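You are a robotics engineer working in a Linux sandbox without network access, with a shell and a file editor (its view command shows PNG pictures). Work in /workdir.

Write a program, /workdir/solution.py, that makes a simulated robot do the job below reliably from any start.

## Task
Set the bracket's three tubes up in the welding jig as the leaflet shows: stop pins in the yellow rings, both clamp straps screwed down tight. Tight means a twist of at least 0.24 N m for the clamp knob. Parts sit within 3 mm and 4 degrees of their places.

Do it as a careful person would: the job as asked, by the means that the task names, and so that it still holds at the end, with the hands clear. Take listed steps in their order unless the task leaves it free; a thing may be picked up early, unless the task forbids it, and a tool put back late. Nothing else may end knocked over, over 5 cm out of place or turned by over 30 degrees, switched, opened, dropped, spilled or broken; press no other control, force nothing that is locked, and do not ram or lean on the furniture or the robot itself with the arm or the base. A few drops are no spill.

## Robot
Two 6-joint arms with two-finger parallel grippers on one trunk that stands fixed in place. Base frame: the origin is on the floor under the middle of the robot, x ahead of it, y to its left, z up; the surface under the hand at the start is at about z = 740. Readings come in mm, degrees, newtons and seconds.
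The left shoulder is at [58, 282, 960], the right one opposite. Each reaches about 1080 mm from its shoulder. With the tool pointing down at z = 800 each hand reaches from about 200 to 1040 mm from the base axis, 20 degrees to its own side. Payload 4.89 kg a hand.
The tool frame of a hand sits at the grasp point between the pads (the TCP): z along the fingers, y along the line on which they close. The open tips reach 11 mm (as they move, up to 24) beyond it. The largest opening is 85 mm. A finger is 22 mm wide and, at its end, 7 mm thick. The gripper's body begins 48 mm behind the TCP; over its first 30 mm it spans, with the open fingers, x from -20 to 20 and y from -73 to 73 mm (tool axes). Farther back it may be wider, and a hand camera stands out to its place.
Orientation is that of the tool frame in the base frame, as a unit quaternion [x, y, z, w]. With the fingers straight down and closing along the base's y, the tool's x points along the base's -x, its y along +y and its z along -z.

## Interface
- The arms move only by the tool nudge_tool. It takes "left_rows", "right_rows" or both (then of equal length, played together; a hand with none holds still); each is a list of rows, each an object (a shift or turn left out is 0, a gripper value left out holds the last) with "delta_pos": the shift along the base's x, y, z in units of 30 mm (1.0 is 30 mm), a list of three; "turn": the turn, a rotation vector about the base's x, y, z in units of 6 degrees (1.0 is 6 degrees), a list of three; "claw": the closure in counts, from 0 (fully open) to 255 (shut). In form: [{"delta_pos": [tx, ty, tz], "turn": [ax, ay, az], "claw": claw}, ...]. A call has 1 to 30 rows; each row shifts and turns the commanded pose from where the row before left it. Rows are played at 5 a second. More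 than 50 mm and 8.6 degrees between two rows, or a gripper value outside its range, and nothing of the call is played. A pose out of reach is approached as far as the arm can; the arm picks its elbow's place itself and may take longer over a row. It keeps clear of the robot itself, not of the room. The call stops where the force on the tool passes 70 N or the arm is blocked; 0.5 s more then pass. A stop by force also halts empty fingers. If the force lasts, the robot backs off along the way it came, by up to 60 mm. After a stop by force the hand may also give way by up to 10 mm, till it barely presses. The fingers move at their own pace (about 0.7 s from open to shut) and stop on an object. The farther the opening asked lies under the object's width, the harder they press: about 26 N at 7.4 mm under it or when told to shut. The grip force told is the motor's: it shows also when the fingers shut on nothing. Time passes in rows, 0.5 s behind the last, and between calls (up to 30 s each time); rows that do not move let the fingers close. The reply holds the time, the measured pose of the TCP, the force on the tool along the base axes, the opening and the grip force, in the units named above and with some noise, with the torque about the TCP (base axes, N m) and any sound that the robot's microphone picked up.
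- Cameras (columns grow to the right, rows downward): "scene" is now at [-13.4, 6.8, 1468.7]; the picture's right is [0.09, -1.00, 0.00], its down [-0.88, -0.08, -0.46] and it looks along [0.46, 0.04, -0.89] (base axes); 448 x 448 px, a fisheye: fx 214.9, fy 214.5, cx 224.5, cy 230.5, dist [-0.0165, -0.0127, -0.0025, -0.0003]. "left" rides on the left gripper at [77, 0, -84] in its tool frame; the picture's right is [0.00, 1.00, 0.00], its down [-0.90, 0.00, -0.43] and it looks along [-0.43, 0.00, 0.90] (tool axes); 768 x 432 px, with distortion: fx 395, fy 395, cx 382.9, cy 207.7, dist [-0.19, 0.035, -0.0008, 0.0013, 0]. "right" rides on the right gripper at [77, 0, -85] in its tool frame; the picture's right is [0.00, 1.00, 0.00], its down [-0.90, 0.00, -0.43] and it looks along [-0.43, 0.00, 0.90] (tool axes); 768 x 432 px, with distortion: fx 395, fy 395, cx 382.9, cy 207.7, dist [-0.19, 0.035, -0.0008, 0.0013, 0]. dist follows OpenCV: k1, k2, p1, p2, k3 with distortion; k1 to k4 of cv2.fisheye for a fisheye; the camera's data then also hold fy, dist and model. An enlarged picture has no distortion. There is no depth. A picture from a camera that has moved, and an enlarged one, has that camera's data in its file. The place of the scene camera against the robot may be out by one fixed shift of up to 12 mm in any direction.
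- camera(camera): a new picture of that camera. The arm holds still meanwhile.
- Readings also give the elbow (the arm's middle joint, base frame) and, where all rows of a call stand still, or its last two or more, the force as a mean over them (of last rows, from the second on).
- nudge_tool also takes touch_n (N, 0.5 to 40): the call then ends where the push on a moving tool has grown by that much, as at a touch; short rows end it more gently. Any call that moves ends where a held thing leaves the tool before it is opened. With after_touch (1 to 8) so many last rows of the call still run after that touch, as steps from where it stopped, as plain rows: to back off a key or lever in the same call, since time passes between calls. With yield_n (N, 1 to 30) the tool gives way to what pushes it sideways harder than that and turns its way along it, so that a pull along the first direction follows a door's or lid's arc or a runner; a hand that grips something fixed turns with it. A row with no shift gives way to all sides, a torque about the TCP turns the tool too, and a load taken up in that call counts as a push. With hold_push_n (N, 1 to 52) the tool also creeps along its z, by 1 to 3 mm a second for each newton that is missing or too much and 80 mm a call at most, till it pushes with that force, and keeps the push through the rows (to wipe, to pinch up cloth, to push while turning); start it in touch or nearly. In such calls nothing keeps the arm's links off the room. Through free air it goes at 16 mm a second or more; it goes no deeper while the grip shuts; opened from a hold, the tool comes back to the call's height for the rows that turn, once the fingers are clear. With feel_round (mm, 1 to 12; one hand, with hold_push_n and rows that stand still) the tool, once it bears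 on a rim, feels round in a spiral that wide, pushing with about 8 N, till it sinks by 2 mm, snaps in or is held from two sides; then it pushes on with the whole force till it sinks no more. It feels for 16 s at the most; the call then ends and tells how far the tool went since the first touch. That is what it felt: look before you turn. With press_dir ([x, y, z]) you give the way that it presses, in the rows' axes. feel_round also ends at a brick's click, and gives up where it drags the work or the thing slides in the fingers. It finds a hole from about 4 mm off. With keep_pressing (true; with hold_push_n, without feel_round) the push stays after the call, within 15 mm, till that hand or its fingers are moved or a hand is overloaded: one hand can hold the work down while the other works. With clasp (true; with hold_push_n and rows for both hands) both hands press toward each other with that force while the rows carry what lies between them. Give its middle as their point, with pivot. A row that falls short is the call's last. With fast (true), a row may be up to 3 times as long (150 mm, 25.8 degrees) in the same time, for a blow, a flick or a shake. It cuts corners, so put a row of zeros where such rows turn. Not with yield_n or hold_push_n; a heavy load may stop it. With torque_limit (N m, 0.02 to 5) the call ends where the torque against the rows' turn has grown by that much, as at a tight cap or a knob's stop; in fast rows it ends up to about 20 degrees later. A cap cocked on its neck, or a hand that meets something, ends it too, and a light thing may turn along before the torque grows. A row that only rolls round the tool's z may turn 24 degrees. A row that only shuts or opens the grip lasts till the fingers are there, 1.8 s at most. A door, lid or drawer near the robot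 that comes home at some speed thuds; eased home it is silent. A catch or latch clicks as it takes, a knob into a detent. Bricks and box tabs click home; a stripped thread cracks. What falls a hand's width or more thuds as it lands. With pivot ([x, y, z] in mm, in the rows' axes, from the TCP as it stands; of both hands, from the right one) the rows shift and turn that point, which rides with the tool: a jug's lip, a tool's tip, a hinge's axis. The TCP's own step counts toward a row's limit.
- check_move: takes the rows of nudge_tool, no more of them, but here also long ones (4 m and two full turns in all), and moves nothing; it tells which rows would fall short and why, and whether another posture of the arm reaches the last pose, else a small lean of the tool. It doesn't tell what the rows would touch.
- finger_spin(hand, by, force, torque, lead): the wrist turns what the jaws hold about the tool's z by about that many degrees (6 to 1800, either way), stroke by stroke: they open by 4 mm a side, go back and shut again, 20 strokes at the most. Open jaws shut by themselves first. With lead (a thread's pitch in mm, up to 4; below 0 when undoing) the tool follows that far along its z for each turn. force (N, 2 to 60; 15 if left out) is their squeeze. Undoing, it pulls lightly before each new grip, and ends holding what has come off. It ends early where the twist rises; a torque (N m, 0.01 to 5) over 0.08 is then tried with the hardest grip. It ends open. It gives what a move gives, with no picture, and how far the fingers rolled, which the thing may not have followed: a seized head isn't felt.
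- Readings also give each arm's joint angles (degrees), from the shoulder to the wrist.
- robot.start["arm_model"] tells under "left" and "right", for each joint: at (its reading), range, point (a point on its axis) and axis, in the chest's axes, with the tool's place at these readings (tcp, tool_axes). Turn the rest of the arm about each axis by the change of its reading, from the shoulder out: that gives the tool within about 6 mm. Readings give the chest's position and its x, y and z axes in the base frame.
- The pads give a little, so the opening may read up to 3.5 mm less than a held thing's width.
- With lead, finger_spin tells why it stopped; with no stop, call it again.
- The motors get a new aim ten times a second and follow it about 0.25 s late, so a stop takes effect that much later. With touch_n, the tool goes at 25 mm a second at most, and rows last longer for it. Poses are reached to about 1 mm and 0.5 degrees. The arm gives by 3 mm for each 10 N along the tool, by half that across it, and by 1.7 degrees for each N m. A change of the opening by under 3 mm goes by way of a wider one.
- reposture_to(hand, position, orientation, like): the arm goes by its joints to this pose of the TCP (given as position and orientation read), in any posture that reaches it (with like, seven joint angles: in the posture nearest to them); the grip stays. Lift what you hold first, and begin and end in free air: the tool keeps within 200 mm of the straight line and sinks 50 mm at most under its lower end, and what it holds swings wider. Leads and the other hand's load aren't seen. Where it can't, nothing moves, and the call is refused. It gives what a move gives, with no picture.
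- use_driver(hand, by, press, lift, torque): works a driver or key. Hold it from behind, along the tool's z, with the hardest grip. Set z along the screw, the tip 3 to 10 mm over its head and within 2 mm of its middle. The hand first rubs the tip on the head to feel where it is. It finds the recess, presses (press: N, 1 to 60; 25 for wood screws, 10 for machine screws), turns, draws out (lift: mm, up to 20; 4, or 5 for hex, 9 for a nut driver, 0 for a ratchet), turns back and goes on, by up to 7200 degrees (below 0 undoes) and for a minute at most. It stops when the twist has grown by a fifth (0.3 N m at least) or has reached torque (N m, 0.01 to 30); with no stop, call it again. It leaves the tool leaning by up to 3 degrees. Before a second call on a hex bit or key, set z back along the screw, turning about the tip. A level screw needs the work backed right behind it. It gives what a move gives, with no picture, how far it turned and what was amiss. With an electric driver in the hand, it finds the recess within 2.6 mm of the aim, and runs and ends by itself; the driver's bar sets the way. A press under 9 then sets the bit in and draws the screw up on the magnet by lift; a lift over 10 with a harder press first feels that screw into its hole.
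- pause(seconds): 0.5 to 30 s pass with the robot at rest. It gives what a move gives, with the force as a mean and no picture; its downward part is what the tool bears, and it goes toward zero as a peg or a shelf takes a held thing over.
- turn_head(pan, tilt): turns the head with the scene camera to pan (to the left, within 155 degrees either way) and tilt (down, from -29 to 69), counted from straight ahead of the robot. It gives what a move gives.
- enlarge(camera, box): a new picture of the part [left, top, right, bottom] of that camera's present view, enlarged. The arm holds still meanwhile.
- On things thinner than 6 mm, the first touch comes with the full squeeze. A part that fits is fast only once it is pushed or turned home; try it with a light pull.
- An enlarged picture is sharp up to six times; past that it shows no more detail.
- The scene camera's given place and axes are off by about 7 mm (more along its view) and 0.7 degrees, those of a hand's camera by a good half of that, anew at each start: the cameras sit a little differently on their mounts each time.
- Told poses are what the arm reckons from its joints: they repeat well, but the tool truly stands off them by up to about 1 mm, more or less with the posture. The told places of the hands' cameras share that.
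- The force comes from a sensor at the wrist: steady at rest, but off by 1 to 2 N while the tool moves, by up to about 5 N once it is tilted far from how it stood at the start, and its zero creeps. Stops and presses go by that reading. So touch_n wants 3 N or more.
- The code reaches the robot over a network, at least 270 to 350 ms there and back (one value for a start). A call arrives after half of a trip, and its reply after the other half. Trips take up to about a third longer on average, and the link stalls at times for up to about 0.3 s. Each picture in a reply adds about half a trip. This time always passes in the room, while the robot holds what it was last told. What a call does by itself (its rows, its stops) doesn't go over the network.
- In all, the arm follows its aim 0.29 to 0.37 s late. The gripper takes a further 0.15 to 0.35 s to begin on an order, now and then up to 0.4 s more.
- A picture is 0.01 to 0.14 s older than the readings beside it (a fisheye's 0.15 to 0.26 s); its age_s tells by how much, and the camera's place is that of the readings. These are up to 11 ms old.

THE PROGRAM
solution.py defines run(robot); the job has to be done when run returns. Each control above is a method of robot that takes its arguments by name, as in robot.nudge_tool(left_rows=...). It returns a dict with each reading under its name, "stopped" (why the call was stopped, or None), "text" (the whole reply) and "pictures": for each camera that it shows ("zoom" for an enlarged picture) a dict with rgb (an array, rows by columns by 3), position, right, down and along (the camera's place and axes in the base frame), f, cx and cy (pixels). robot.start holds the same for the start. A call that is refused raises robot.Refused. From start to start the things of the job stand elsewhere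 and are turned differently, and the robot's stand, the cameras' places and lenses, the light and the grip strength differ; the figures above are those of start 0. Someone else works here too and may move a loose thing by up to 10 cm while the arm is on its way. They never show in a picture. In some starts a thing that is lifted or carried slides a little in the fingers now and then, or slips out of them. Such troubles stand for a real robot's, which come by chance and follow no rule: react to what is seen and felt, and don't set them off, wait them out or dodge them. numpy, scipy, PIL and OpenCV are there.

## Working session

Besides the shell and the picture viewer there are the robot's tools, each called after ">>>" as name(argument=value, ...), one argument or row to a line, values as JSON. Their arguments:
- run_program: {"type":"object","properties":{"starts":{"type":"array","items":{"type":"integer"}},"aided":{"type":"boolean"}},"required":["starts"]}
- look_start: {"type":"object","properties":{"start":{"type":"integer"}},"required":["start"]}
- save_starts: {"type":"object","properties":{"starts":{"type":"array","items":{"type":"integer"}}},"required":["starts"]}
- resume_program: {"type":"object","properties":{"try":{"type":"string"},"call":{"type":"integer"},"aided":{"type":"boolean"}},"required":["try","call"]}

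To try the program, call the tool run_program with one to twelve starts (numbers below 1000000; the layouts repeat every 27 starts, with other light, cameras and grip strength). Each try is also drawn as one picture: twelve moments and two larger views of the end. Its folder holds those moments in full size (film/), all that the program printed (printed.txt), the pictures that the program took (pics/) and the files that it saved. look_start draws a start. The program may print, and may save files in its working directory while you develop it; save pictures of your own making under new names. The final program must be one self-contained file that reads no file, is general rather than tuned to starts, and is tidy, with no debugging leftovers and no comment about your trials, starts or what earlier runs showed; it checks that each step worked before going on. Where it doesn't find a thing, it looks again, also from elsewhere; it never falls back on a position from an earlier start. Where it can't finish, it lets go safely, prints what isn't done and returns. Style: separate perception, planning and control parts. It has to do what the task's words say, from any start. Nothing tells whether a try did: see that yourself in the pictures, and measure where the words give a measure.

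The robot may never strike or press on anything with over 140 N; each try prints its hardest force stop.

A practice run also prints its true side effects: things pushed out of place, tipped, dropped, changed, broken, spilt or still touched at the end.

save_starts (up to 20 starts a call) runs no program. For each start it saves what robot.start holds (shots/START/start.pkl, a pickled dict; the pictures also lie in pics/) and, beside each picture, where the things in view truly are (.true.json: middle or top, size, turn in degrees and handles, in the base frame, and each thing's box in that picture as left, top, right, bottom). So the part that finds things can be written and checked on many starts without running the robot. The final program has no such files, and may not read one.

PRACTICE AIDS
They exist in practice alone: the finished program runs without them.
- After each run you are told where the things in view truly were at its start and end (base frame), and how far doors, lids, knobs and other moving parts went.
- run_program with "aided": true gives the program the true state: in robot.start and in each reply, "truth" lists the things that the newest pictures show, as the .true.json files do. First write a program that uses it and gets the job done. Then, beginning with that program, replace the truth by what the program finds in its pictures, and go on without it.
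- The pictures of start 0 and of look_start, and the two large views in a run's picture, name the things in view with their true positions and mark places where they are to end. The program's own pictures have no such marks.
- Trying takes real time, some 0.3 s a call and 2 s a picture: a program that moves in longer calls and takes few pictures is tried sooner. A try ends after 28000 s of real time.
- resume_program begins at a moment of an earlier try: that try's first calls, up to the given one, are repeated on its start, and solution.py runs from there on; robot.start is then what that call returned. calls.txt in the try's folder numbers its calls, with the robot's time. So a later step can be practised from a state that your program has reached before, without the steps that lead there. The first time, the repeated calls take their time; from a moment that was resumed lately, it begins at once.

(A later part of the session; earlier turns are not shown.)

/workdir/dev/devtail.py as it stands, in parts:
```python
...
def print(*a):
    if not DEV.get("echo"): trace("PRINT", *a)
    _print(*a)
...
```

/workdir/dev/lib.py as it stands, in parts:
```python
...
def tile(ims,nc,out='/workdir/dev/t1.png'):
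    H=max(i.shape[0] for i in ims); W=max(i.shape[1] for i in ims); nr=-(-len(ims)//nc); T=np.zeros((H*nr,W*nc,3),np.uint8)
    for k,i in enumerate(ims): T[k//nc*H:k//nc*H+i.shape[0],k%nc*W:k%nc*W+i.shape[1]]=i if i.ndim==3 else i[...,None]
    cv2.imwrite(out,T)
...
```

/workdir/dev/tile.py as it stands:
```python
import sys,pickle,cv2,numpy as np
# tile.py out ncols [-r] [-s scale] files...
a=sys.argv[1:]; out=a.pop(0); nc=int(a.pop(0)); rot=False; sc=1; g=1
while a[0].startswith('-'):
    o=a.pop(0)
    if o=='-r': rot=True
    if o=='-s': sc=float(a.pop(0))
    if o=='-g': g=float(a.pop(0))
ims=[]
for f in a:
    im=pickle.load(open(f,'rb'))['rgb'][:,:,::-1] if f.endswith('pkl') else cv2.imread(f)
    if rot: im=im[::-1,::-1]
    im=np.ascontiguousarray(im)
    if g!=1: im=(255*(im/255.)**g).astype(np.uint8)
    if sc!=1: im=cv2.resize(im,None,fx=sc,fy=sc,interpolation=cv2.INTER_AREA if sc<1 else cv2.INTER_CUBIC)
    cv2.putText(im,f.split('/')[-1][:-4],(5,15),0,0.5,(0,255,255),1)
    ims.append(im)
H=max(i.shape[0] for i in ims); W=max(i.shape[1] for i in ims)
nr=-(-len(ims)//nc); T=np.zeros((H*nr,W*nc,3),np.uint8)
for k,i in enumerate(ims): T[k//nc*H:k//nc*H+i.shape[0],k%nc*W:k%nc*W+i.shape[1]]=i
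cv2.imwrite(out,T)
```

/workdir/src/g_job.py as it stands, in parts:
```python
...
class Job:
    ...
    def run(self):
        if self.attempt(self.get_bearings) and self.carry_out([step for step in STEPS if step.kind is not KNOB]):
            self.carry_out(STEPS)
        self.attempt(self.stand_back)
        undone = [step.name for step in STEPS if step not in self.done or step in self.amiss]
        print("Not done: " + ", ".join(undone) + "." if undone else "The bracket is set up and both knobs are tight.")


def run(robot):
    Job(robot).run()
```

>>> run_program(
  starts=[1014,1015,1016,1017,1018,1019,1020],
)

```text
start 1014: the program ran to its end; ended at 1402 s after 521 calls; force stops 0; side effects: none; picture: runs/035_start1014/film.png
truly, at the start (base frame, mm): long leg tube middle [872.0, 281.0, 752.0], turned 7.0 degrees; short leg tube middle [782.0, 479.0, 752.0], turned 12.0 degrees; mitred brace middle [771.0, 361.0, 752.0], turned -13.0 degrees; stop pin middle [806.0, -133.0, 764.0], turned 176.0 degrees; stop pin middle [879.0, -341.0, 764.0], turned 154.0 degrees; stop pin middle [901.0, -173.0, 764.0], turned 73.0 degrees; clamp strap middle [803.0, -177.0, 758.0], turned 4.0 degrees; clamp strap middle [741.0, -251.0, 753.0], turned -26.0 degrees; clamp knob middle [1048.0, -316.0, 752.0], turned -124.0 degrees; clamp knob middle [822.0, -394.0, 752.0], turned 99.0 degrees
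truly, at the end (base frame, mm): long leg tube middle [938.0, 37.0, 768.0], turned -90.0 degrees; short leg tube middle [838.0, 150.0, 768.0], turned -1.0 degrees; mitred brace middle [881.0, 94.0, 768.0], turned -45.0 degrees; stop pin middle [863.0, 75.0, 766.0], turned 75.0 degrees; stop pin middle [963.0, -25.0, 766.0], turned -165.0 degrees; stop pin middle [812.0, 176.0, 766.0], turned 101.0 degrees; clamp strap middle [900.0, -56.0, 785.0], turned 0.0 degrees; clamp strap middle [778.0, 112.0, 785.0], turned -92.0 degrees; clamp knob middle [778.0, 113.0, 801.0], turned -132.0 degrees; clamp knob middle [901.0, -57.0, 801.0], turned 96.0 degrees
Trouble: the fingers met something on their way to the short tube.
Trouble: the short tube is no longer where it was.
The knob on the long tube's strap is tight at 0.45 N m.
The knob on the short tube's strap is tight at 0.44 N m.
The bracket is set up and both knobs are tight.

start 1015: the program ran to its end; ended at 1169 s after 452 calls; force stops 0; side effects: none; picture: runs/035_start1015/film.png
truly, at the start (base frame, mm): long leg tube middle [818.0, 309.0, 752.0], turned -171.0 degrees; short leg tube middle [978.0, 478.0, 752.0], turned -91.0 degrees; mitred brace middle [829.0, 422.0, 752.0], turned 1.0 degrees; stop pin middle [982.0, 19.0, 764.0], turned 16.0 degrees; stop pin middle [714.0, -289.0, 764.0], turned -117.0 degrees; stop pin middle [644.0, -166.0, 764.0], turned 56.0 degrees; clamp strap middle [703.0, -91.0, 744.0], turned -10.0 degrees; clamp strap middle [758.0, -195.0, 758.0], turned 0.0 degrees; clamp knob middle [612.0, -57.0, 752.0], turned -123.0 degrees; clamp knob middle [845.0, -104.0, 752.0], turned 91.0 degrees
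truly, at the end (base frame, mm): long leg tube middle [888.0, 87.0, 768.0], turned 90.0 degrees; short leg tube middle [788.0, 200.0, 768.0], turned 180.0 degrees; mitred brace middle [831.0, 143.0, 768.0], turned -44.0 degrees; stop pin middle [763.0, 225.0, 766.0], turned 23.0 degrees; stop pin middle [813.0, 125.0, 766.0], turned -71.0 degrees; stop pin middle [914.0, 25.0, 766.0], turned 78.0 degrees; clamp strap middle [728.0, 162.0, 785.0], turned 90.0 degrees; clamp strap middle [850.0, -7.0, 785.0], turned 0.0 degrees; clamp knob middle [728.0, 162.0, 801.0], turned -153.0 degrees; clamp knob middle [851.0, -7.0, 801.0], turned 58.0 degrees
The knob on the long tube's strap is tight at 0.45 N m.
The knob on the short tube's strap is tight at 0.55 N m.
The bracket is set up and both knobs are tight.

start 1016: the program ran to its end; ended at 1262 s after 466 calls; force stops 0; side effects: none; picture: runs/035_start1016/film.png
truly, at the start (base frame, mm): long leg tube middle [815.0, 217.0, 752.0], turned -13.0 degrees; short leg tube middle [733.0, 382.0, 752.0], turned -24.0 degrees; mitred brace middle [834.0, 301.0, 752.0], turned -1.0 degrees; stop pin middle [635.0, 34.0, 764.0], turned 149.0 degrees; stop pin middle [982.0, -81.0, 764.0], turned 173.0 degrees; stop pin middle [975.0, -308.0, 764.0], turned -155.0 degrees; clamp strap middle [709.0, -185.0, 744.0], turned -19.0 degrees; clamp strap middle [754.0, -296.0, 758.0], turned 3.0 degrees; clamp knob middle [655.0, -298.0, 752.0], turned 140.0 degrees; clamp knob middle [821.0, -407.0, 752.0], turned 22.0 degrees
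truly, at the end (base frame, mm): long leg tube middle [888.0, -13.0, 768.0], turned -90.0 degrees; short leg tube middle [788.0, 100.0, 768.0], turned 0.0 degrees; mitred brace middle [831.0, 43.0, 768.0], turned -44.0 degrees; stop pin middle [813.0, 25.0, 766.0], turned 142.0 degrees; stop pin middle [763.0, 125.0, 766.0], turned -175.0 degrees; stop pin middle [913.0, -75.0, 766.0], turned -145.0 degrees; clamp strap middle [728.0, 62.0, 785.0], turned 90.0 degrees; clamp strap middle [850.0, -107.0, 785.0], turned 0.0 degrees; clamp knob middle [850.0, -107.0, 801.0], turned 133.0 degrees; clamp knob middle [728.0, 62.0, 801.0], turned 29.0 degrees
Trouble: the stop pin slipped out of the fingers.
The knob on the long tube's strap is tight at 0.44 N m.
The knob on the short tube's strap is tight at 0.45 N m.
The bracket is set up and both knobs are tight.

start 1017: the program ran to its end; ended at 1241 s after 464 calls; force stops 0; side effects: none; picture: runs/035_start1017/film.png
truly, at the start (base frame, mm): long leg tube middle [854.0, 147.0, 752.0], turned -20.0 degrees; short leg tube middle [972.0, 381.0, 752.0], turned -149.0 degrees; mitred brace middle [791.0, 251.0, 752.0], turned 17.0 degrees; stop pin middle [735.0, -422.0, 764.0], turned 89.0 degrees; stop pin middle [632.0, -216.0, 764.0], turned -111.0 degrees; stop pin middle [838.0, -265.0, 764.0], turned -179.0 degrees; clamp strap middle [753.0, -244.0, 744.0], turned -4.0 degrees; clamp strap middle [758.0, -352.0, 758.0], turned -4.0 degrees; clamp knob middle [658.0, -400.0, 752.0], turned -165.0 degrees; clamp knob middle [808.0, -510.0, 752.0], turned 93.0 degrees
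truly, at the end (base frame, mm): long leg tube middle [888.0, -63.0, 768.0], turned -90.0 degrees; short leg tube middle [787.0, 50.0, 768.0], turned 0.0 degrees; mitred brace middle [831.0, -6.0, 768.0], turned -45.0 degrees; stop pin middle [763.0, 76.0, 766.0], turned 122.0 degrees; stop pin middle [813.0, -25.0, 766.0], turned -75.0 degrees; stop pin middle [914.0, -125.0, 766.0], turned -169.0 degrees; clamp strap middle [728.0, 12.0, 785.0], turned 90.0 degrees; clamp strap middle [851.0, -157.0, 785.0], turned 0.0 degrees; clamp knob middle [728.0, 13.0, 801.0], turned -162.0 degrees; clamp knob middle [851.0, -157.0, 801.0], turned 95.0 degrees
The knob on the long tube's strap is tight at 0.47 N m.
The knob on the short tube's strap is tight at 0.44 N m.
The bracket is set up and both knobs are tight.

start 1018: the program ran to its end; ended at 1220 s after 449 calls; force stops 0; side effects: none; picture: runs/035_start1018/film.png
truly, at the start (base frame, mm): long leg tube middle [860.0, 202.0, 752.0], turned -14.0 degrees; short leg tube middle [842.0, 411.0, 752.0], turned 40.0 degrees; mitred brace middle [898.0, 276.0, 752.0], turned -177.0 degrees; stop pin middle [812.0, -369.0, 764.0], turned -116.0 degrees; stop pin middle [641.0, -230.0, 764.0], turned 180.0 degrees; stop pin middle [738.0, -351.0, 764.0], turned 156.0 degrees; clamp strap middle [751.0, -219.0, 758.0], turned 4.0 degrees; clamp strap middle [758.0, -293.0, 758.0], turned 8.0 degrees; clamp knob middle [862.0, -201.0, 752.0], turned 47.0 degrees; clamp knob middle [869.0, -481.0, 752.0], turned -125.0 degrees
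truly, at the end (base frame, mm): long leg tube middle [888.0, -13.0, 768.0], turned -90.0 degrees; short leg tube middle [788.0, 100.0, 768.0], turned 0.0 degrees; mitred brace middle [832.0, 43.0, 768.0], turned -45.0 degrees; stop pin middle [813.0, 25.0, 766.0], turned -72.0 degrees; stop pin middle [763.0, 125.0, 766.0], turned -165.0 degrees; stop pin middle [913.0, -76.0, 766.0], turned 172.0 degrees; clamp strap middle [851.0, -108.0, 785.0], turned 0.0 degrees; clamp strap middle [728.0, 62.0, 785.0], turned 90.0 degrees; clamp knob middle [728.0, 62.0, 801.0], turned 42.0 degrees; clamp knob middle [850.0, -107.0, 801.0], turned -123.0 degrees
The knob on the long tube's strap is tight at 0.48 N m.
Trouble: the clamp knob is no longer where it was.
The knob on the short tube's strap is tight at 0.43 N m.
The bracket is set up and both knobs are tight.

start 1019: the program ran to its end; ended at 1516 s after 565 calls; force stops 0; side effects: none; picture: runs/035_start1019/film.png
truly, at the start (base frame, mm): long leg tube middle [815.0, 467.0, 752.0], turned -167.0 degrees; short leg tube middle [839.0, 354.0, 752.0], turned -7.0 degrees; mitred brace middle [806.0, 217.0, 752.0], turned 13.0 degrees; stop pin middle [642.0, -69.0, 752.0], turned -89.0 degrees; stop pin middle [824.0, -359.0, 764.0], turned 62.0 degrees; stop pin middle [991.0, -134.0, 764.0], turned 122.0 degrees; clamp strap middle [759.0, -244.0, 758.0], turned -4.0 degrees; clamp strap middle [756.0, -290.0, 758.0], turned 2.0 degrees; clamp knob middle [1082.0, -347.0, 752.0], turned 113.0 degrees; clamp knob middle [641.0, -152.0, 752.0], turned -132.0 degrees
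truly, at the end (base frame, mm): long leg tube middle [888.0, -13.0, 768.0], turned 90.0 degrees; short leg tube middle [788.0, 100.0, 768.0], turned 0.0 degrees; mitred brace middle [831.0, 43.0, 768.0], turned -44.0 degrees; stop pin middle [813.0, 24.0, 766.0], turned 55.0 degrees; stop pin middle [913.0, -76.0, 766.0], turned 81.0 degrees; stop pin middle [763.0, 125.0, 766.0], turned 143.0 degrees; clamp strap middle [729.0, 63.0, 785.0], turned 90.0 degrees; clamp strap middle [851.0, -107.0, 785.0], turned 0.0 degrees; clamp knob middle [728.0, 62.0, 801.0], turned 95.0 degrees; clamp knob middle [850.0, -107.0, 801.0], turned -160.0 degrees
Trouble: the brace slipped out of the fingers.
Trouble: the stop pin slipped out of the fingers.
Trouble: the stop pin stuck 10 mm over its seat.
Trouble: the stop pin slipped out of the fingers.
The knob on the long tube's strap is tight at 0.46 N m.
The knob on the short tube's strap is tight at 0.46 N m.
The bracket is set up and both knobs are tight.

start 1020: the program ran to its end; ended at 1213 s after 447 calls; force stops 0; side effects: none; picture: runs/035_start1020/film.png
truly, at the start (base frame, mm): long leg tube middle [745.0, 224.0, 752.0], turned -176.0 degrees; short leg tube middle [981.0, 417.0, 752.0], turned -21.0 degrees; mitred brace middle [744.0, 328.0, 752.0], turned -17.0 degrees; stop pin middle [983.0, -280.0, 764.0], turned -85.0 degrees; stop pin middle [771.0, -183.0, 764.0], turned 149.0 degrees; stop pin middle [844.0, -229.0, 764.0], turned 123.0 degrees; clamp strap middle [754.0, -238.0, 758.0], turned -9.0 degrees; clamp strap middle [693.0, -308.0, 753.0], turned -25.0 degrees; clamp knob middle [1038.0, -277.0, 752.0], turned 140.0 degrees; clamp knob middle [757.0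, -382.0, 752.0], turned -115.0 degrees
truly, at the end (base frame, mm): long leg tube middle [888.0, -13.0, 768.0], turned 90.0 degrees; short leg tube middle [788.0, 100.0, 768.0], turned 0.0 degrees; mitred brace middle [831.0, 43.0, 768.0], turned -44.0 degrees; stop pin middle [813.0, 25.0, 766.0], turned -44.0 degrees; stop pin middle [763.0, 125.0, 766.0], turned 167.0 degrees; stop pin middle [913.0, -75.0, 766.0], turned 138.0 degrees; clamp strap middle [850.0, -107.0, 785.0], turned 0.0 degrees; clamp strap middle [729.0, 63.0, 785.0], turned 90.0 degrees; clamp knob middle [728.0, 62.0, 801.0], turned 126.0 degrees; clamp knob middle [850.0, -107.0, 801.0], turned -128.0 degrees
The knob on the long tube's strap is tight at 0.53 N m.
The knob on the short tube's strap is tight at 0.51 N m.
The bracket is set up and both knobs are tight.
```

```bash
cd /workdir && cat > dev/sheet.py <<'EOF'
"""sheet.py run first last [scale] [cols]: contact sheet of a run's hand pictures, by their order"""
import sys,glob,subprocess
fs=sorted(f for f in glob.glob(f'/workdir/runs/{sys.argv[1]}/pics/*.png') if '000_' not in f)
fs=[f for f in fs if int(sys.argv[2])<=int(f.split('/')[-1].split('_')[0])<=int(sys.argv[3])]
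subprocess.run(['python','/workdir/dev/tile.py','/workdir/dev/'+(sys.argv[6] if len(sys.argv)>6 else 't1.png'),sys.argv[5] if len(sys.argv)>5 else '4','-s',sys.argv[4] if len(sys.argv)>4 else '0.5',*fs]); print(len(fs))
EOF
python dev/sheet.py 035_start1014 150 235 0.45 4 t1.png; python dev/sheet.py 035_start1019 285 385 0.4 5 t2.png
```

```text
16
28
```

View /workdir/dev/t1.png

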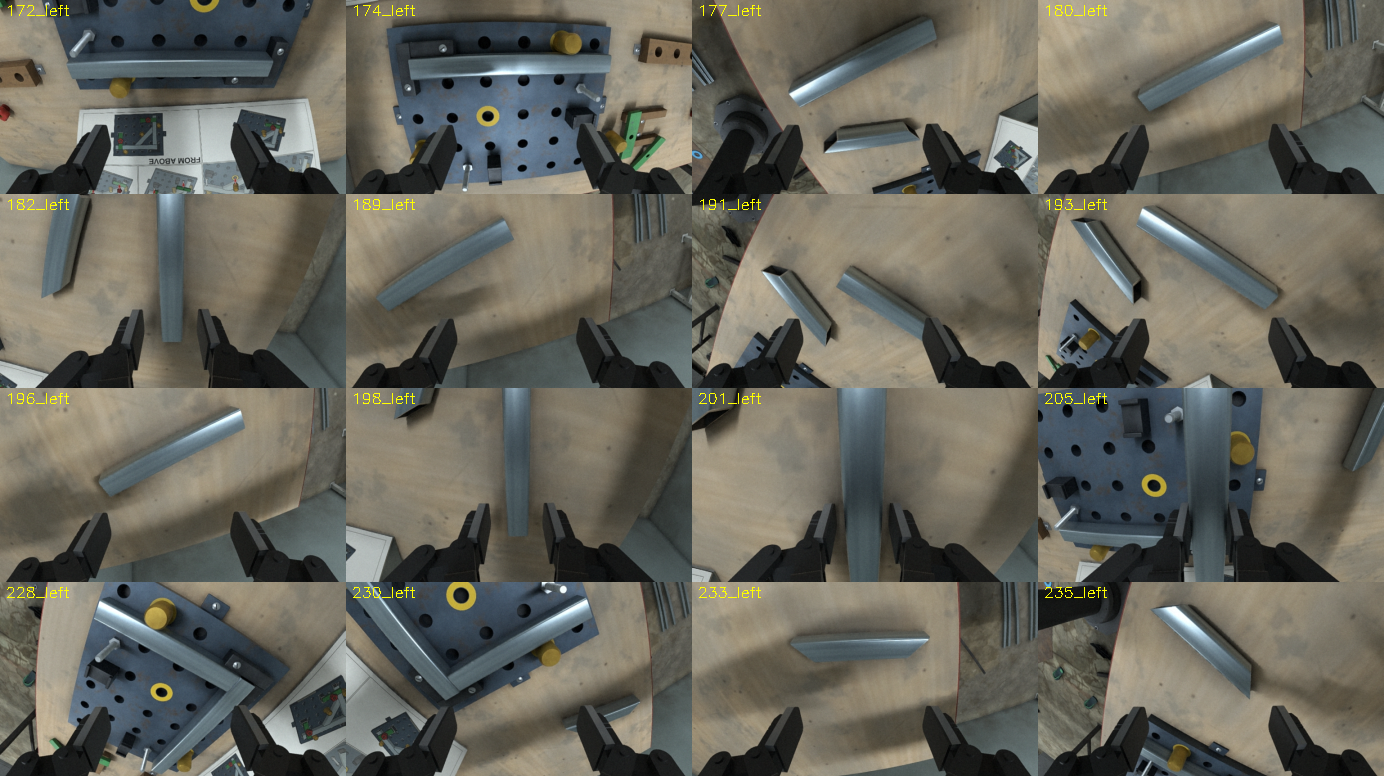

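View /workdir/dev/t2.png

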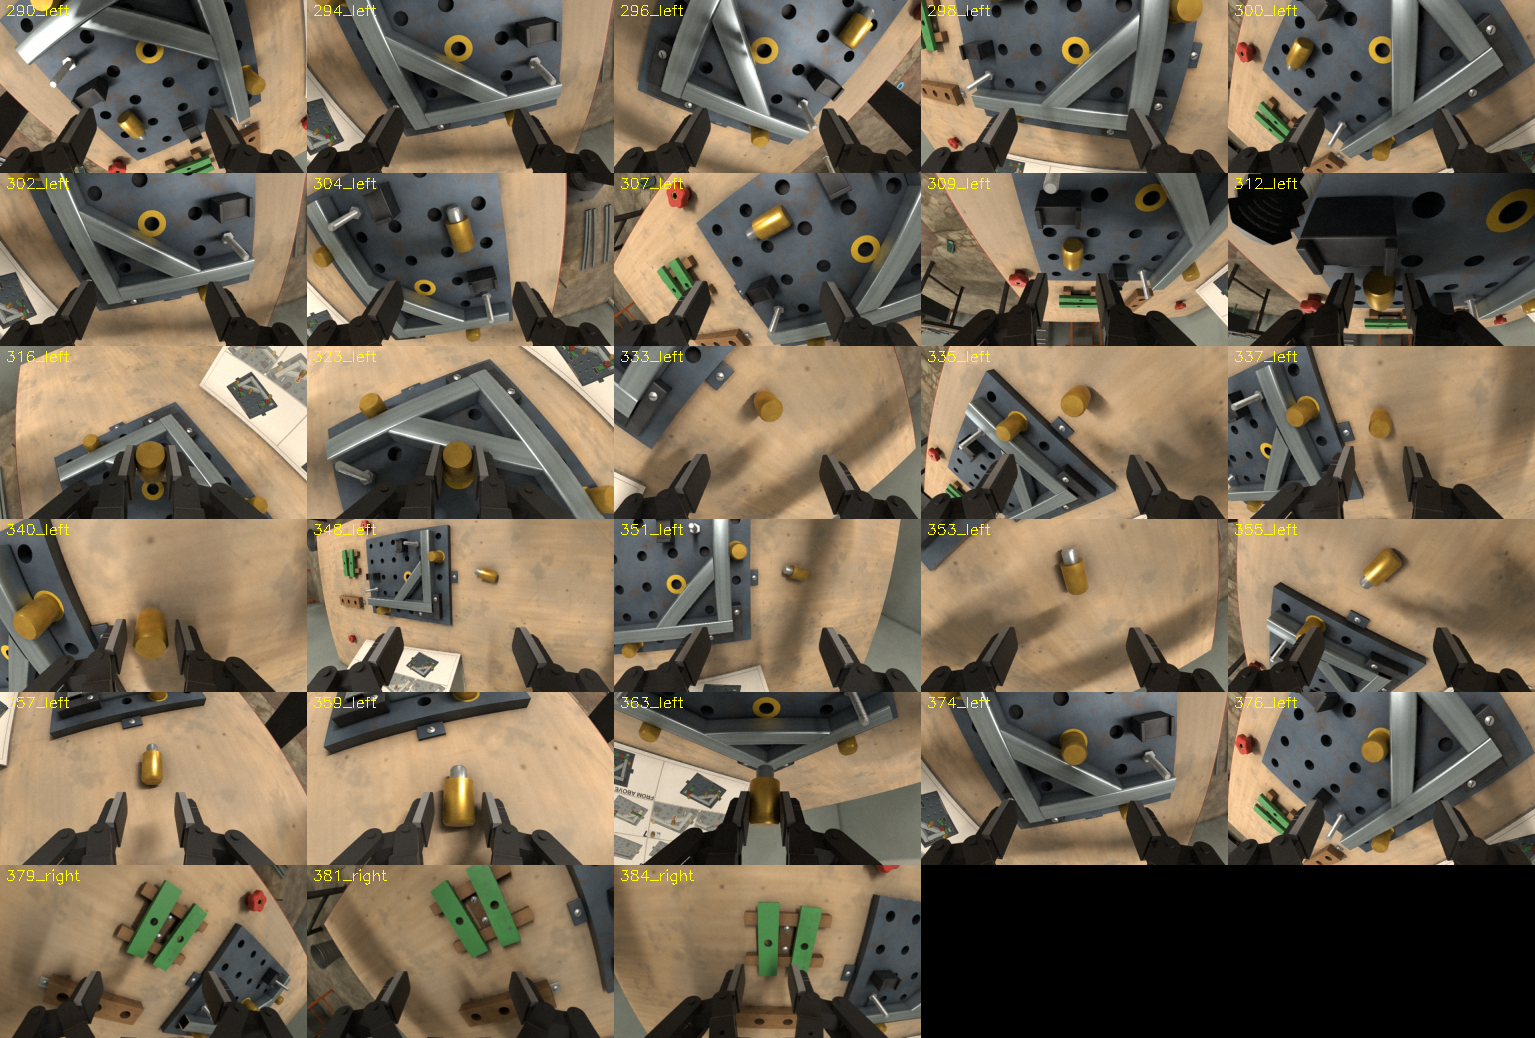

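>>> run_program(
  starts=[1021,1022,1023,1024,1025,1026,1027],
)

```text
start 1021: the program ran to its end; ended at 1260 s after 469 calls; force stops 0; side effects: none; picture: runs/036_start1021/film.png
truly, at the start (base frame, mm): long leg tube middle [760.0, 242.0, 752.0], turned -171.0 degrees; short leg tube middle [875.0, 511.0, 752.0], turned -94.0 degrees; mitred brace middle [870.0, 326.0, 752.0], turned -10.0 degrees; stop pin middle [848.0, -298.0, 764.0], turned 169.0 degrees; stop pin middle [703.0, -416.0, 764.0], turned 2.0 degrees; stop pin middle [955.0, -14.0, 764.0], turned -20.0 degrees; clamp strap middle [804.0, -144.0, 744.0], turned -6.0 degrees; clamp strap middle [744.0, -291.0, 744.0], turned -12.0 degrees; clamp knob middle [639.0, -36.0, 752.0], turned -19.0 degrees; clamp knob middle [979.0, -227.0, 752.0], turned 146.0 degrees
truly, at the end (base frame, mm): long leg tube middle [888.0, 37.0, 768.0], turned 90.0 degrees; short leg tube middle [788.0, 150.0, 768.0], turned 180.0 degrees; mitred brace middle [831.0, 94.0, 768.0], turned -44.0 degrees; stop pin middle [913.0, -26.0, 766.0], turned -172.0 degrees; stop pin middle [763.0, 175.0, 766.0], turned 36.0 degrees; stop pin middle [813.0, 75.0, 766.0], turned -2.0 degrees; clamp strap middle [728.0, 113.0, 785.0], turned -90.0 degrees; clamp strap middle [850.0, -57.0, 785.0], turned 0.0 degrees; clamp knob middle [850.0, -57.0, 801.0], turned -54.0 degrees; clamp knob middle [728.0, 112.0, 801.0], turned 129.0 degrees
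The knob on the long tube's strap is tight at 0.49 N m.
The knob on the short tube's strap is tight at 0.54 N m.
The bracket is set up and both knobs are tight.

start 1022: the program ran to its end; ended at 1209 s after 456 calls; force stops 0; side effects: none; picture: runs/036_start1022/film.png
truly, at the start (base frame, mm): long leg tube middle [932.0, 204.0, 752.0], turned -7.0 degrees; short leg tube middle [951.0, 345.0, 752.0], turned -24.0 degrees; mitred brace middle [789.0, 325.0, 752.0], turned -72.0 degrees; stop pin middle [897.0, -398.0, 764.0], turned 65.0 degrees; stop pin middle [776.0, -510.0, 764.0], turned 15.0 degrees; clamp strap middle [750.0, -284.0, 754.0], turned 12.0 degrees; clamp strap middle [807.0, -348.0, 758.0], turned -8.0 degrees; clamp knob middle [980.0, -488.0, 752.0], turned 166.0 degrees; clamp knob middle [904.0, -327.0, 752.0], turned 178.0 degrees
truly, at the end (base frame, mm): long leg tube middle [938.0, -63.0, 768.0], turned -90.0 degrees; short leg tube middle [837.0, 51.0, 768.0], turned 180.0 degrees; mitred brace middle [881.0, -6.0, 768.0], turned -44.0 degrees; stop pin middle [813.0, 75.0, 766.0], turned 98.0 degrees; stop pin middle [963.0, -125.0, 766.0], turned 45.0 degrees; stop pin middle [863.0, -25.0, 766.0], turned 107.0 degrees; clamp strap middle [778.0, 12.0, 785.0], turned 90.0 degrees; clamp strap middle [901.0, -157.0, 785.0], turned 0.0 degrees; clamp knob middle [778.0, 13.0, 801.0], turned 157.0 degrees; clamp knob middle [901.0, -157.0, 801.0], turned 157.0 degrees
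The knob on the long tube's strap is tight at 0.48 N m.
Trouble: the clamp knob is no longer where it was.
The knob on the short tube's strap is tight at 0.51 N m.
The bracket is set up and both knobs are tight.

start 1023: the program ran to its end; ended at 1377 s after 490 calls; force stops 0; side effects: none; picture: runs/036_start1023/film.png
truly, at the start (base frame, mm): long leg tube middle [885.0, 184.0, 752.0], turned 179.0 degrees; short leg tube middle [810.0, 342.0, 752.0], turned -13.0 degrees; mitred brace middle [765.0, 260.0, 752.0], turned 13.0 degrees; stop pin middle [724.0, -271.0, 764.0], turned -7.0 degrees; stop pin middle [807.0, -428.0, 764.0], turned 122.0 degrees; stop pin middle [986.0, -227.0, 764.0], turned -118.0 degrees; clamp strap middle [808.0, -289.0, 758.0], turned -2.0 degrees; clamp strap middle [743.0, -378.0, 751.0], turned -6.0 degrees; clamp knob middle [747.0, -463.0, 752.0], turned 98.0 degrees; clamp knob middle [1114.0, -299.0, 752.0], turned -40.0 degrees
truly, at the end (base frame, mm): long leg tube middle [938.0, -63.0, 768.0], turned -90.0 degrees; short leg tube middle [837.0, 50.0, 768.0], turned 0.0 degrees; mitred brace middle [881.0, -7.0, 768.0], turned -44.0 degrees; stop pin middle [963.0, -125.0, 766.0], turned 10.0 degrees; stop pin middle [863.0, -25.0, 766.0], turned 73.0 degrees; stop pin middle [813.0, 75.0, 766.0], turned -94.0 degrees; clamp strap middle [901.0, -156.0, 785.0], turned 0.0 degrees; clamp strap middle [778.0, 12.0, 785.0], turned 90.0 degrees; clamp knob middle [900.0, -157.0, 801.0], turned 101.0 degrees; clamp knob middle [778.0, 12.0, 801.0], turned 28.0 degrees
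Trouble: the stop pin has been moved.
Trouble: the stop pin is no longer where it was.
Trouble: the fingers shut to 0 mm, which is not the clamp strap.
The knob on the long tube's strap is tight at 0.52 N m.
The knob on the short tube's strap is tight at 0.43 N m.
The bracket is set up and both knobs are tight.

start 1024: the program ran to its end; ended at 1597 s after 564 calls; force stops 0; side effects: none; picture: runs/036_start1024/film.png
truly, at the start (base frame, mm): long leg tube middle [876.0, 215.0, 752.0], turned 164.0 degrees; short leg tube middle [943.0, 397.0, 752.0], turned 176.0 degrees; mitred brace middle [770.0, 323.0, 752.0], turned -179.0 degrees; stop pin middle [741.0, -369.0, 764.0], turned -59.0 degrees; stop pin middle [929.0, -421.0, 764.0], turned 147.0 degrees; stop pin middle [901.0, -222.0, 764.0], turned -167.0 degrees; clamp strap middle [766.0, -201.0, 751.0], turned 21.0 degrees; clamp strap middle [804.0, -309.0, 758.0], turned 0.0 degrees; clamp knob middle [863.0, -376.0, 752.0], turned -112.0 degrees; clamp knob middle [796.0, -475.0, 752.0], turned 68.0 degrees
truly, at the end (base frame, mm): long leg tube middle [938.0, -13.0, 768.0], turned 90.0 degrees; short leg tube middle [837.0, 100.0, 768.0], turned 180.0 degrees; mitred brace middle [881.0, 43.0, 768.0], turned -45.0 degrees; stop pin middle [964.0, -75.0, 766.0], turned -32.0 degrees; stop pin middle [863.0, 25.0, 766.0], turned -70.0 degrees; stop pin middle [813.0, 125.0, 766.0], turned -149.0 degrees; clamp strap middle [778.0, 62.0, 785.0], turned 90.0 degrees; clamp strap middle [901.0, -107.0, 785.0], turned 0.0 degrees; clamp knob middle [901.0, -107.0, 801.0], turned -125.0 degrees; clamp knob middle [778.0, 63.0, 801.0], turned 81.0 degrees
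Trouble: the stop pin slipped out of the fingers.
Trouble: the stop pin missed its seat.
Trouble: the fingers shut to 0 mm, which is not the clamp strap.
The knob on the long tube's strap is tight at 0.53 N m.
Trouble: the clamp knob is no longer where it was.
The knob on the short tube's strap is tight at 0.45 N m.
The bracket is set up and both knobs are tight.

start 1025: the program ran to its end; ended at 1345 s after 510 calls; force stops 0; side effects: none; picture: runs/036_start1025/film.png
truly, at the start (base frame, mm): long leg tube middle [776.0, 262.0, 752.0], turned 14.0 degrees; short leg tube middle [879.0, 447.0, 752.0], turned -32.0 degrees; mitred brace middle [869.0, 349.0, 752.0], turned -9.0 degrees; stop pin middle [834.0, -413.0, 764.0], turned -57.0 degrees; stop pin middle [702.0, -150.0, 764.0], turned -47.0 degrees; stop pin middle [1051.0, -333.0, 764.0], turned 63.0 degrees; clamp strap middle [809.0, -178.0, 758.0], turned 9.0 degrees; clamp strap middle [812.0, -259.0, 758.0], turned 7.0 degrees; clamp knob middle [770.0, -324.0, 752.0], turned 84.0 degrees; clamp knob middle [986.0, -118.0, 752.0], turned 12.0 degrees
truly, at the end (base frame, mm): long leg tube middle [938.0, 37.0, 768.0], turned -90.0 degrees; short leg tube middle [838.0, 150.0, 768.0], turned 0.0 degrees; mitred brace middle [881.0, 93.0, 768.0], turned -45.0 degrees; stop pin middle [963.0, -26.0, 766.0], turned -13.0 degrees; stop pin middle [813.0, 175.0, 766.0], turned -25.0 degrees; stop pin middle [863.0, 74.0, 766.0], turned 115.0 degrees; clamp strap middle [778.0, 111.0, 785.0], turned 90.0 degrees; clamp strap middle [900.0, -57.0, 785.0], turned 0.0 degrees; clamp knob middle [900.0, -57.0, 801.0], turned 77.0 degrees; clamp knob middle [778.0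, 112.0, 801.0], turned -70.0 degrees
The knob on the long tube's strap is tight at 0.52 N m.
The knob on the short tube's strap is tight at 0.51 N m.
The bracket is set up and both knobs are tight.

start 1026: the program ran to its end; ended at 1372 s after 480 calls; force stops 0; side effects: none; picture: runs/036_start1026/film.png
truly, at the start (base frame, mm): long leg tube middle [818.0, 164.0, 752.0], turned 160.0 degrees; short leg tube middle [1004.0, 315.0, 752.0], turned 9.0 degrees; mitred brace middle [885.0, 388.0, 752.0], turned 172.0 degrees; stop pin middle [1026.0, -366.0, 764.0], turned 26.0 degrees; stop pin middle [825.0, -236.0, 752.0], turned 20.0 degrees; stop pin middle [764.0, -228.0, 764.0], turned -41.0 degrees; clamp strap middle [808.0, -284.0, 758.0], turned -3.0 degrees; clamp strap middle [768.0, -383.0, 744.0], turned -20.0 degrees; clamp knob middle [692.0, -284.0, 752.0], turned 17.0 degrees; clamp knob middle [688.0, -113.0, 752.0], turned -60.0 degrees
truly, at the end (base frame, mm): long leg tube middle [938.0, -63.0, 768.0], turned -90.0 degrees; short leg tube middle [838.0, 50.0, 768.0], turned 0.0 degrees; mitred brace middle [881.0, -7.0, 768.0], turned -46.0 degrees; stop pin middle [813.0, 75.0, 766.0], turned 61.0 degrees; stop pin middle [863.0, -25.0, 766.0], turned 65.0 degrees; stop pin middle [963.0, -126.0, 766.0], turned -27.0 degrees; clamp strap middle [900.0, -157.0, 785.0], turned 0.0 degrees; clamp strap middle [778.0, 12.0, 785.0], turned -90.0 degrees; clamp knob middle [900.0, -157.0, 801.0], turned -1.0 degrees; clamp knob middle [778.0, 12.0, 801.0], turned -87.0 degrees
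The knob on the long tube's strap is tight at 0.59 N m.
The knob on the short tube's strap is tight at 0.45 N m.
The bracket is set up and both knobs are tight.

start 1027: the program ran to its end; ended at 1174 s after 446 calls; force stops 0; side effects: none; picture: runs/036_start1027/film.png
truly, at the start (base frame, mm): long leg tube middle [721.0, 145.0, 752.0], turned -5.0 degrees; short leg tube middle [939.0, 241.0, 752.0], turned 115.0 degrees; mitred brace middle [770.0, 368.0, 752.0], turned -166.0 degrees; stop pin middle [850.0, -249.0, 764.0], turned 18.0 degrees; stop pin middle [952.0, -203.0, 764.0], turned -112.0 degrees; stop pin middle [1020.0, -452.0, 764.0], turned -172.0 degrees; clamp strap middle [757.0, -278.0, 758.0], turned -9.0 degrees; clamp strap middle [764.0, -338.0, 758.0], turned 0.0 degrees; clamp knob middle [669.0, -89.0, 752.0], turned -129.0 degrees; clamp knob middle [645.0, -341.0, 752.0], turned 98.0 degrees
truly, at the end (base frame, mm): long leg tube middle [888.0, -63.0, 768.0], turned 90.0 degrees; short leg tube middle [788.0, 50.0, 768.0], turned 0.0 degrees; mitred brace middle [831.0, -7.0, 768.0], turned -45.0 degrees; stop pin middle [763.0, 75.0, 766.0], turned 46.0 degrees; stop pin middle [913.0, -126.0, 766.0], turned -103.0 degrees; stop pin middle [813.0, -26.0, 766.0], turned -123.0 degrees; clamp strap middle [850.0, -157.0, 785.0], turned 0.0 degrees; clamp strap middle [728.0, 12.0, 785.0], turned 90.0 degrees; clamp knob middle [728.0, 12.0, 801.0], turned -132.0 degrees; clamp knob middle [850.0, -157.0, 801.0], turned 92.0 degrees
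The knob on the long tube's strap is tight at 0.44 N m.
The knob on the short tube's strap is tight at 0.46 N m.
The bracket is set up and both knobs are tight.
```

```bash
cd /workdir; python dev/sheet.py 036_start1024 60 175 0.4 5 t1.png; python dev/sheet.py 036_start1024 300 420 0.4 5 t2.png
```

```text
25
29
```

View /workdir/dev/t1.png

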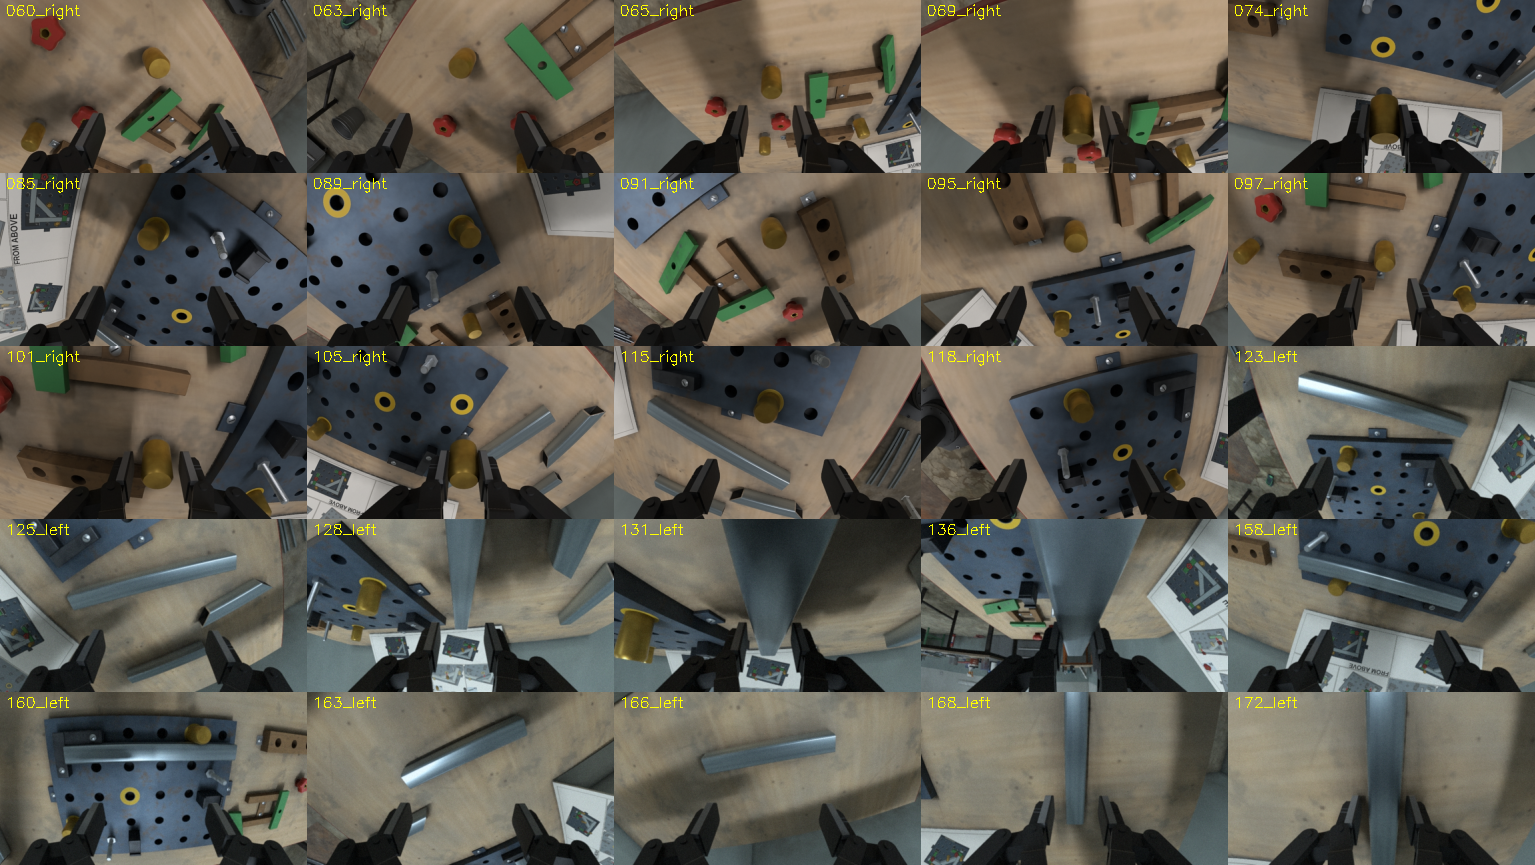

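View /workdir/dev/t2.png

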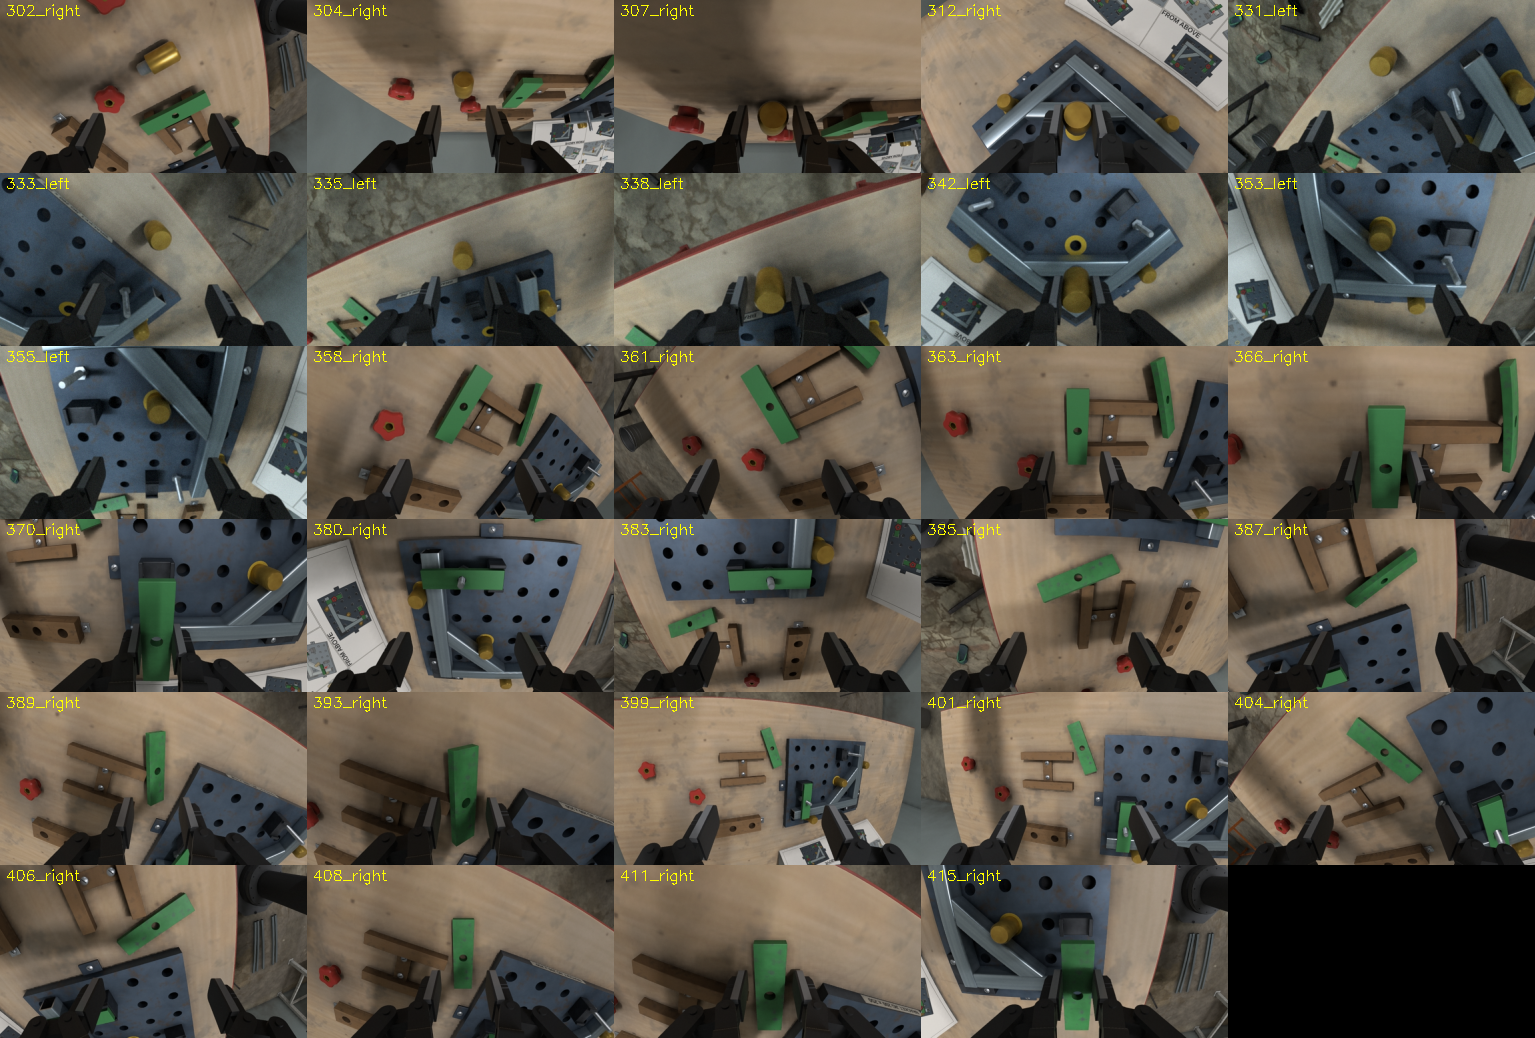

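```bash
cd /workdir && cat > dev/callof.py <<'EOF'
import sys,glob
d='/workdir/runs/'+sys.argv[1]
pics=sorted(f.split('/')[-1][:-4] for f in glob.glob(d+'/pics/*.png') if '000_' not in f)
L=[l.split() for l in open(d+'/calls.txt')]; L=[l for l in L if l[0].isdigit()]
it=iter(pics)
for l in L:
    p=next(it) if l[3]=='camera' else ''
    l.append(p)
i=[k for k,l in enumerate(L) if l[-1].startswith(sys.argv[2])][0]
for l in L[i-8:i+16]: print(' '.join(l))
EOF
python dev/callof.py 036_start1024 312; echo; python dev/callof.py 035_start1019 316
cat > solution.py <<'EOF'
import numpy as np
from scipy.spatial.transform import Rotation
def run(robot):
    s = robot.start
    hand = min(("left", "right"), key=lambda h: s[h + "_position"][2])
    r = robot.camera(camera=hand)
    R = Rotation.from_quat(r[hand + "_orientation"]).as_matrix()
    print(hand, r[hand + "_position"], "z", R[:, 2].round(3), "y", R[:, 1].round(3), "w", r[hand + "_gripper_width"], "F", r[hand + "_wrist_force"], "stopped", s.get("stopped"))
    for t in r["truth"]:
        if t["name"] in ("stop pin", "mitred brace"): print(t)
EOF
```

```text
259 704.0 s camera 304_right
260 705.6 s nudge_tool 
261 710.2 s nudge_tool 
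262 710.6 s camera 307_right
263 712.5 s nudge_tool 
264 714.5 s nudge_tool 
265 721.5 s nudge_tool 
266 723.2 s nudge_tool 
267 723.6 s camera 312_right
268 725.4 s nudge_tool 
269 730.0 s nudge_tool 
270 731.5 s nudge_tool 
271 733.0 s nudge_tool 
272 734.3 s nudge_tool 
273 739.1 s nudge_tool 
274 741.7 s nudge_tool 
275 748.8 s nudge_tool 
276 750.5 s nudge_tool 
277 757.6 s nudge_tool 
278 759.1 s nudge_tool 
279 760.7 s nudge_tool 
280 763.1 s nudge_tool 
281 764.5 s nudge_tool 
282 771.4 s nudge_tool 

263 645.5 s nudge_tool 
264 645.9 s camera 309_left
265 647.6 s nudge_tool 
266 652.1 s nudge_tool 
267 652.5 s camera 312_left
268 654.5 s nudge_tool 
269 656.2 s nudge_tool 
270 661.8 s nudge_tool 
271 662.1 s camera 316_left
272 663.7 s nudge_tool 
273 668.5 s nudge_tool 
274 670.1 s nudge_tool 
275 673.1 s nudge_tool 
276 683.2 s nudge_tool 
277 683.6 s camera 323_left
278 686.4 s nudge_tool 
279 693.5 s nudge_tool 
280 697.1 s nudge_tool 
281 704.1 s nudge_tool 
282 705.7 s nudge_tool 
283 708.1 s nudge_tool 
284 709.5 s nudge_tool 
285 714.9 s nudge_tool 
286 715.2 s camera 333_left
```

>>> resume_program(
  try="036_start1024",
  call=270,
  aided=true,
)

```text
start 1024: the program crashed; ended at 732 s after 1 calls; force stops 0; side effects: jig pin1 is still touched; picture: runs/037_start1024/film.png
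truly, at the start (base frame, mm): long leg tube middle [876.0, 215.0, 752.0], turned 164.0 degrees; short leg tube middle [943.0, 397.0, 752.0], turned 176.0 degrees; mitred brace middle [770.0, 323.0, 752.0], turned -179.0 degrees; stop pin middle [741.0, -369.0, 764.0], turned -59.0 degrees; stop pin middle [929.0, -421.0, 764.0], turned 147.0 degrees; stop pin middle [901.0, -222.0, 764.0], turned -167.0 degrees; clamp strap middle [766.0, -201.0, 751.0], turned 21.0 degrees; clamp strap middle [804.0, -309.0, 758.0], turned 0.0 degrees; clamp knob middle [863.0, -376.0, 752.0], turned -112.0 degrees; clamp knob middle [796.0, -475.0, 752.0], turned 68.0 degrees
truly, at the end (base frame, mm): long leg tube middle [938.0, -13.0, 768.0], turned 90.0 degrees; short leg tube middle [837.0, 100.0, 768.0], turned 180.0 degrees; mitred brace middle [881.0, 43.0, 768.0], turned -45.0 degrees; stop pin middle [964.0, -75.0, 766.0], turned -32.0 degrees; stop pin middle [863.0, 25.0, 791.0], turned 135.0 degrees; stop pin middle [813.0, 125.0, 766.0], turned -149.0 degrees; clamp strap middle [766.0, -201.0, 751.0], turned 21.0 degrees; clamp strap middle [804.0, -309.0, 758.0], turned 0.0 degrees; clamp knob middle [863.0, -376.0, 752.0], turned -112.0 degrees; clamp knob middle [796.0, -475.0, 752.0], turned 68.0 degrees; jig leaflet middle [1165.0, 54.0, 873.0], turned -87.0 degrees
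Traceback (most recent call last):
  File "solution.py", line 7, in run
    R = Rotation.from_quat(r[hand + "_orientation"]).as_matrix()
                           ~^^^^^^^^^^^^^^^^^^^^^^^
KeyError: 'right_orientation'
```

>>> resume_program(
  try="035_start1019",
  call=274,
  aided=true,
)

```text
start 1019: the program crashed; ended at 671 s after 1 calls; force stops 0; side effects: jig pin0 is still touched; picture: runs/038_start1019/film.png
truly, at the start (base frame, mm): long leg tube middle [815.0, 467.0, 752.0], turned -167.0 degrees; short leg tube middle [839.0, 354.0, 752.0], turned -7.0 degrees; mitred brace middle [806.0, 217.0, 752.0], turned 13.0 degrees; stop pin middle [642.0, -69.0, 752.0], turned -89.0 degrees; stop pin middle [824.0, -359.0, 764.0], turned 62.0 degrees; stop pin middle [991.0, -134.0, 764.0], turned 122.0 degrees; clamp strap middle [759.0, -244.0, 758.0], turned -4.0 degrees; clamp strap middle [756.0, -290.0, 758.0], turned 2.0 degrees; clamp knob middle [1082.0, -347.0, 752.0], turned 113.0 degrees; clamp knob middle [641.0, -152.0, 752.0], turned -132.0 degrees
truly, at the end (base frame, mm): long leg tube middle [888.0, -13.0, 768.0], turned 90.0 degrees; short leg tube middle [788.0, 100.0, 768.0], turned 0.0 degrees; mitred brace middle [831.0, 44.0, 768.0], turned -44.0 degrees; stop pin middle [813.0, 22.0, 789.0], turned -97.0 degrees; stop pin middle [913.0, -76.0, 766.0], turned 81.0 degrees; stop pin middle [763.0, 125.0, 766.0], turned 143.0 degrees; clamp strap middle [759.0, -244.0, 758.0], turned -4.0 degrees; clamp strap middle [756.0, -290.0, 758.0], turned 2.0 degrees; clamp knob middle [1082.0, -347.0, 752.0], turned 113.0 degrees; clamp knob middle [641.0, -152.0, 752.0], turned -132.0 degrees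; jig leaflet middle [1142.0, -26.0, 873.0], turned -84.0 degrees
Traceback (most recent call last):
  File "solution.py", line 7, in run
    R = Rotation.from_quat(r[hand + "_orientation"]).as_matrix()
                           ~^^^^^^^^^^^^^^^^^^^^^^^
KeyError: 'left_orientation'
```

```bash
cd /workdir && cp solution.py dev/peek.py && cp bak/final_035.py solution.py && md5sum solution.py
```

```text
0893b230e409ae7b62cc70d4acda9afe  solution.py
```

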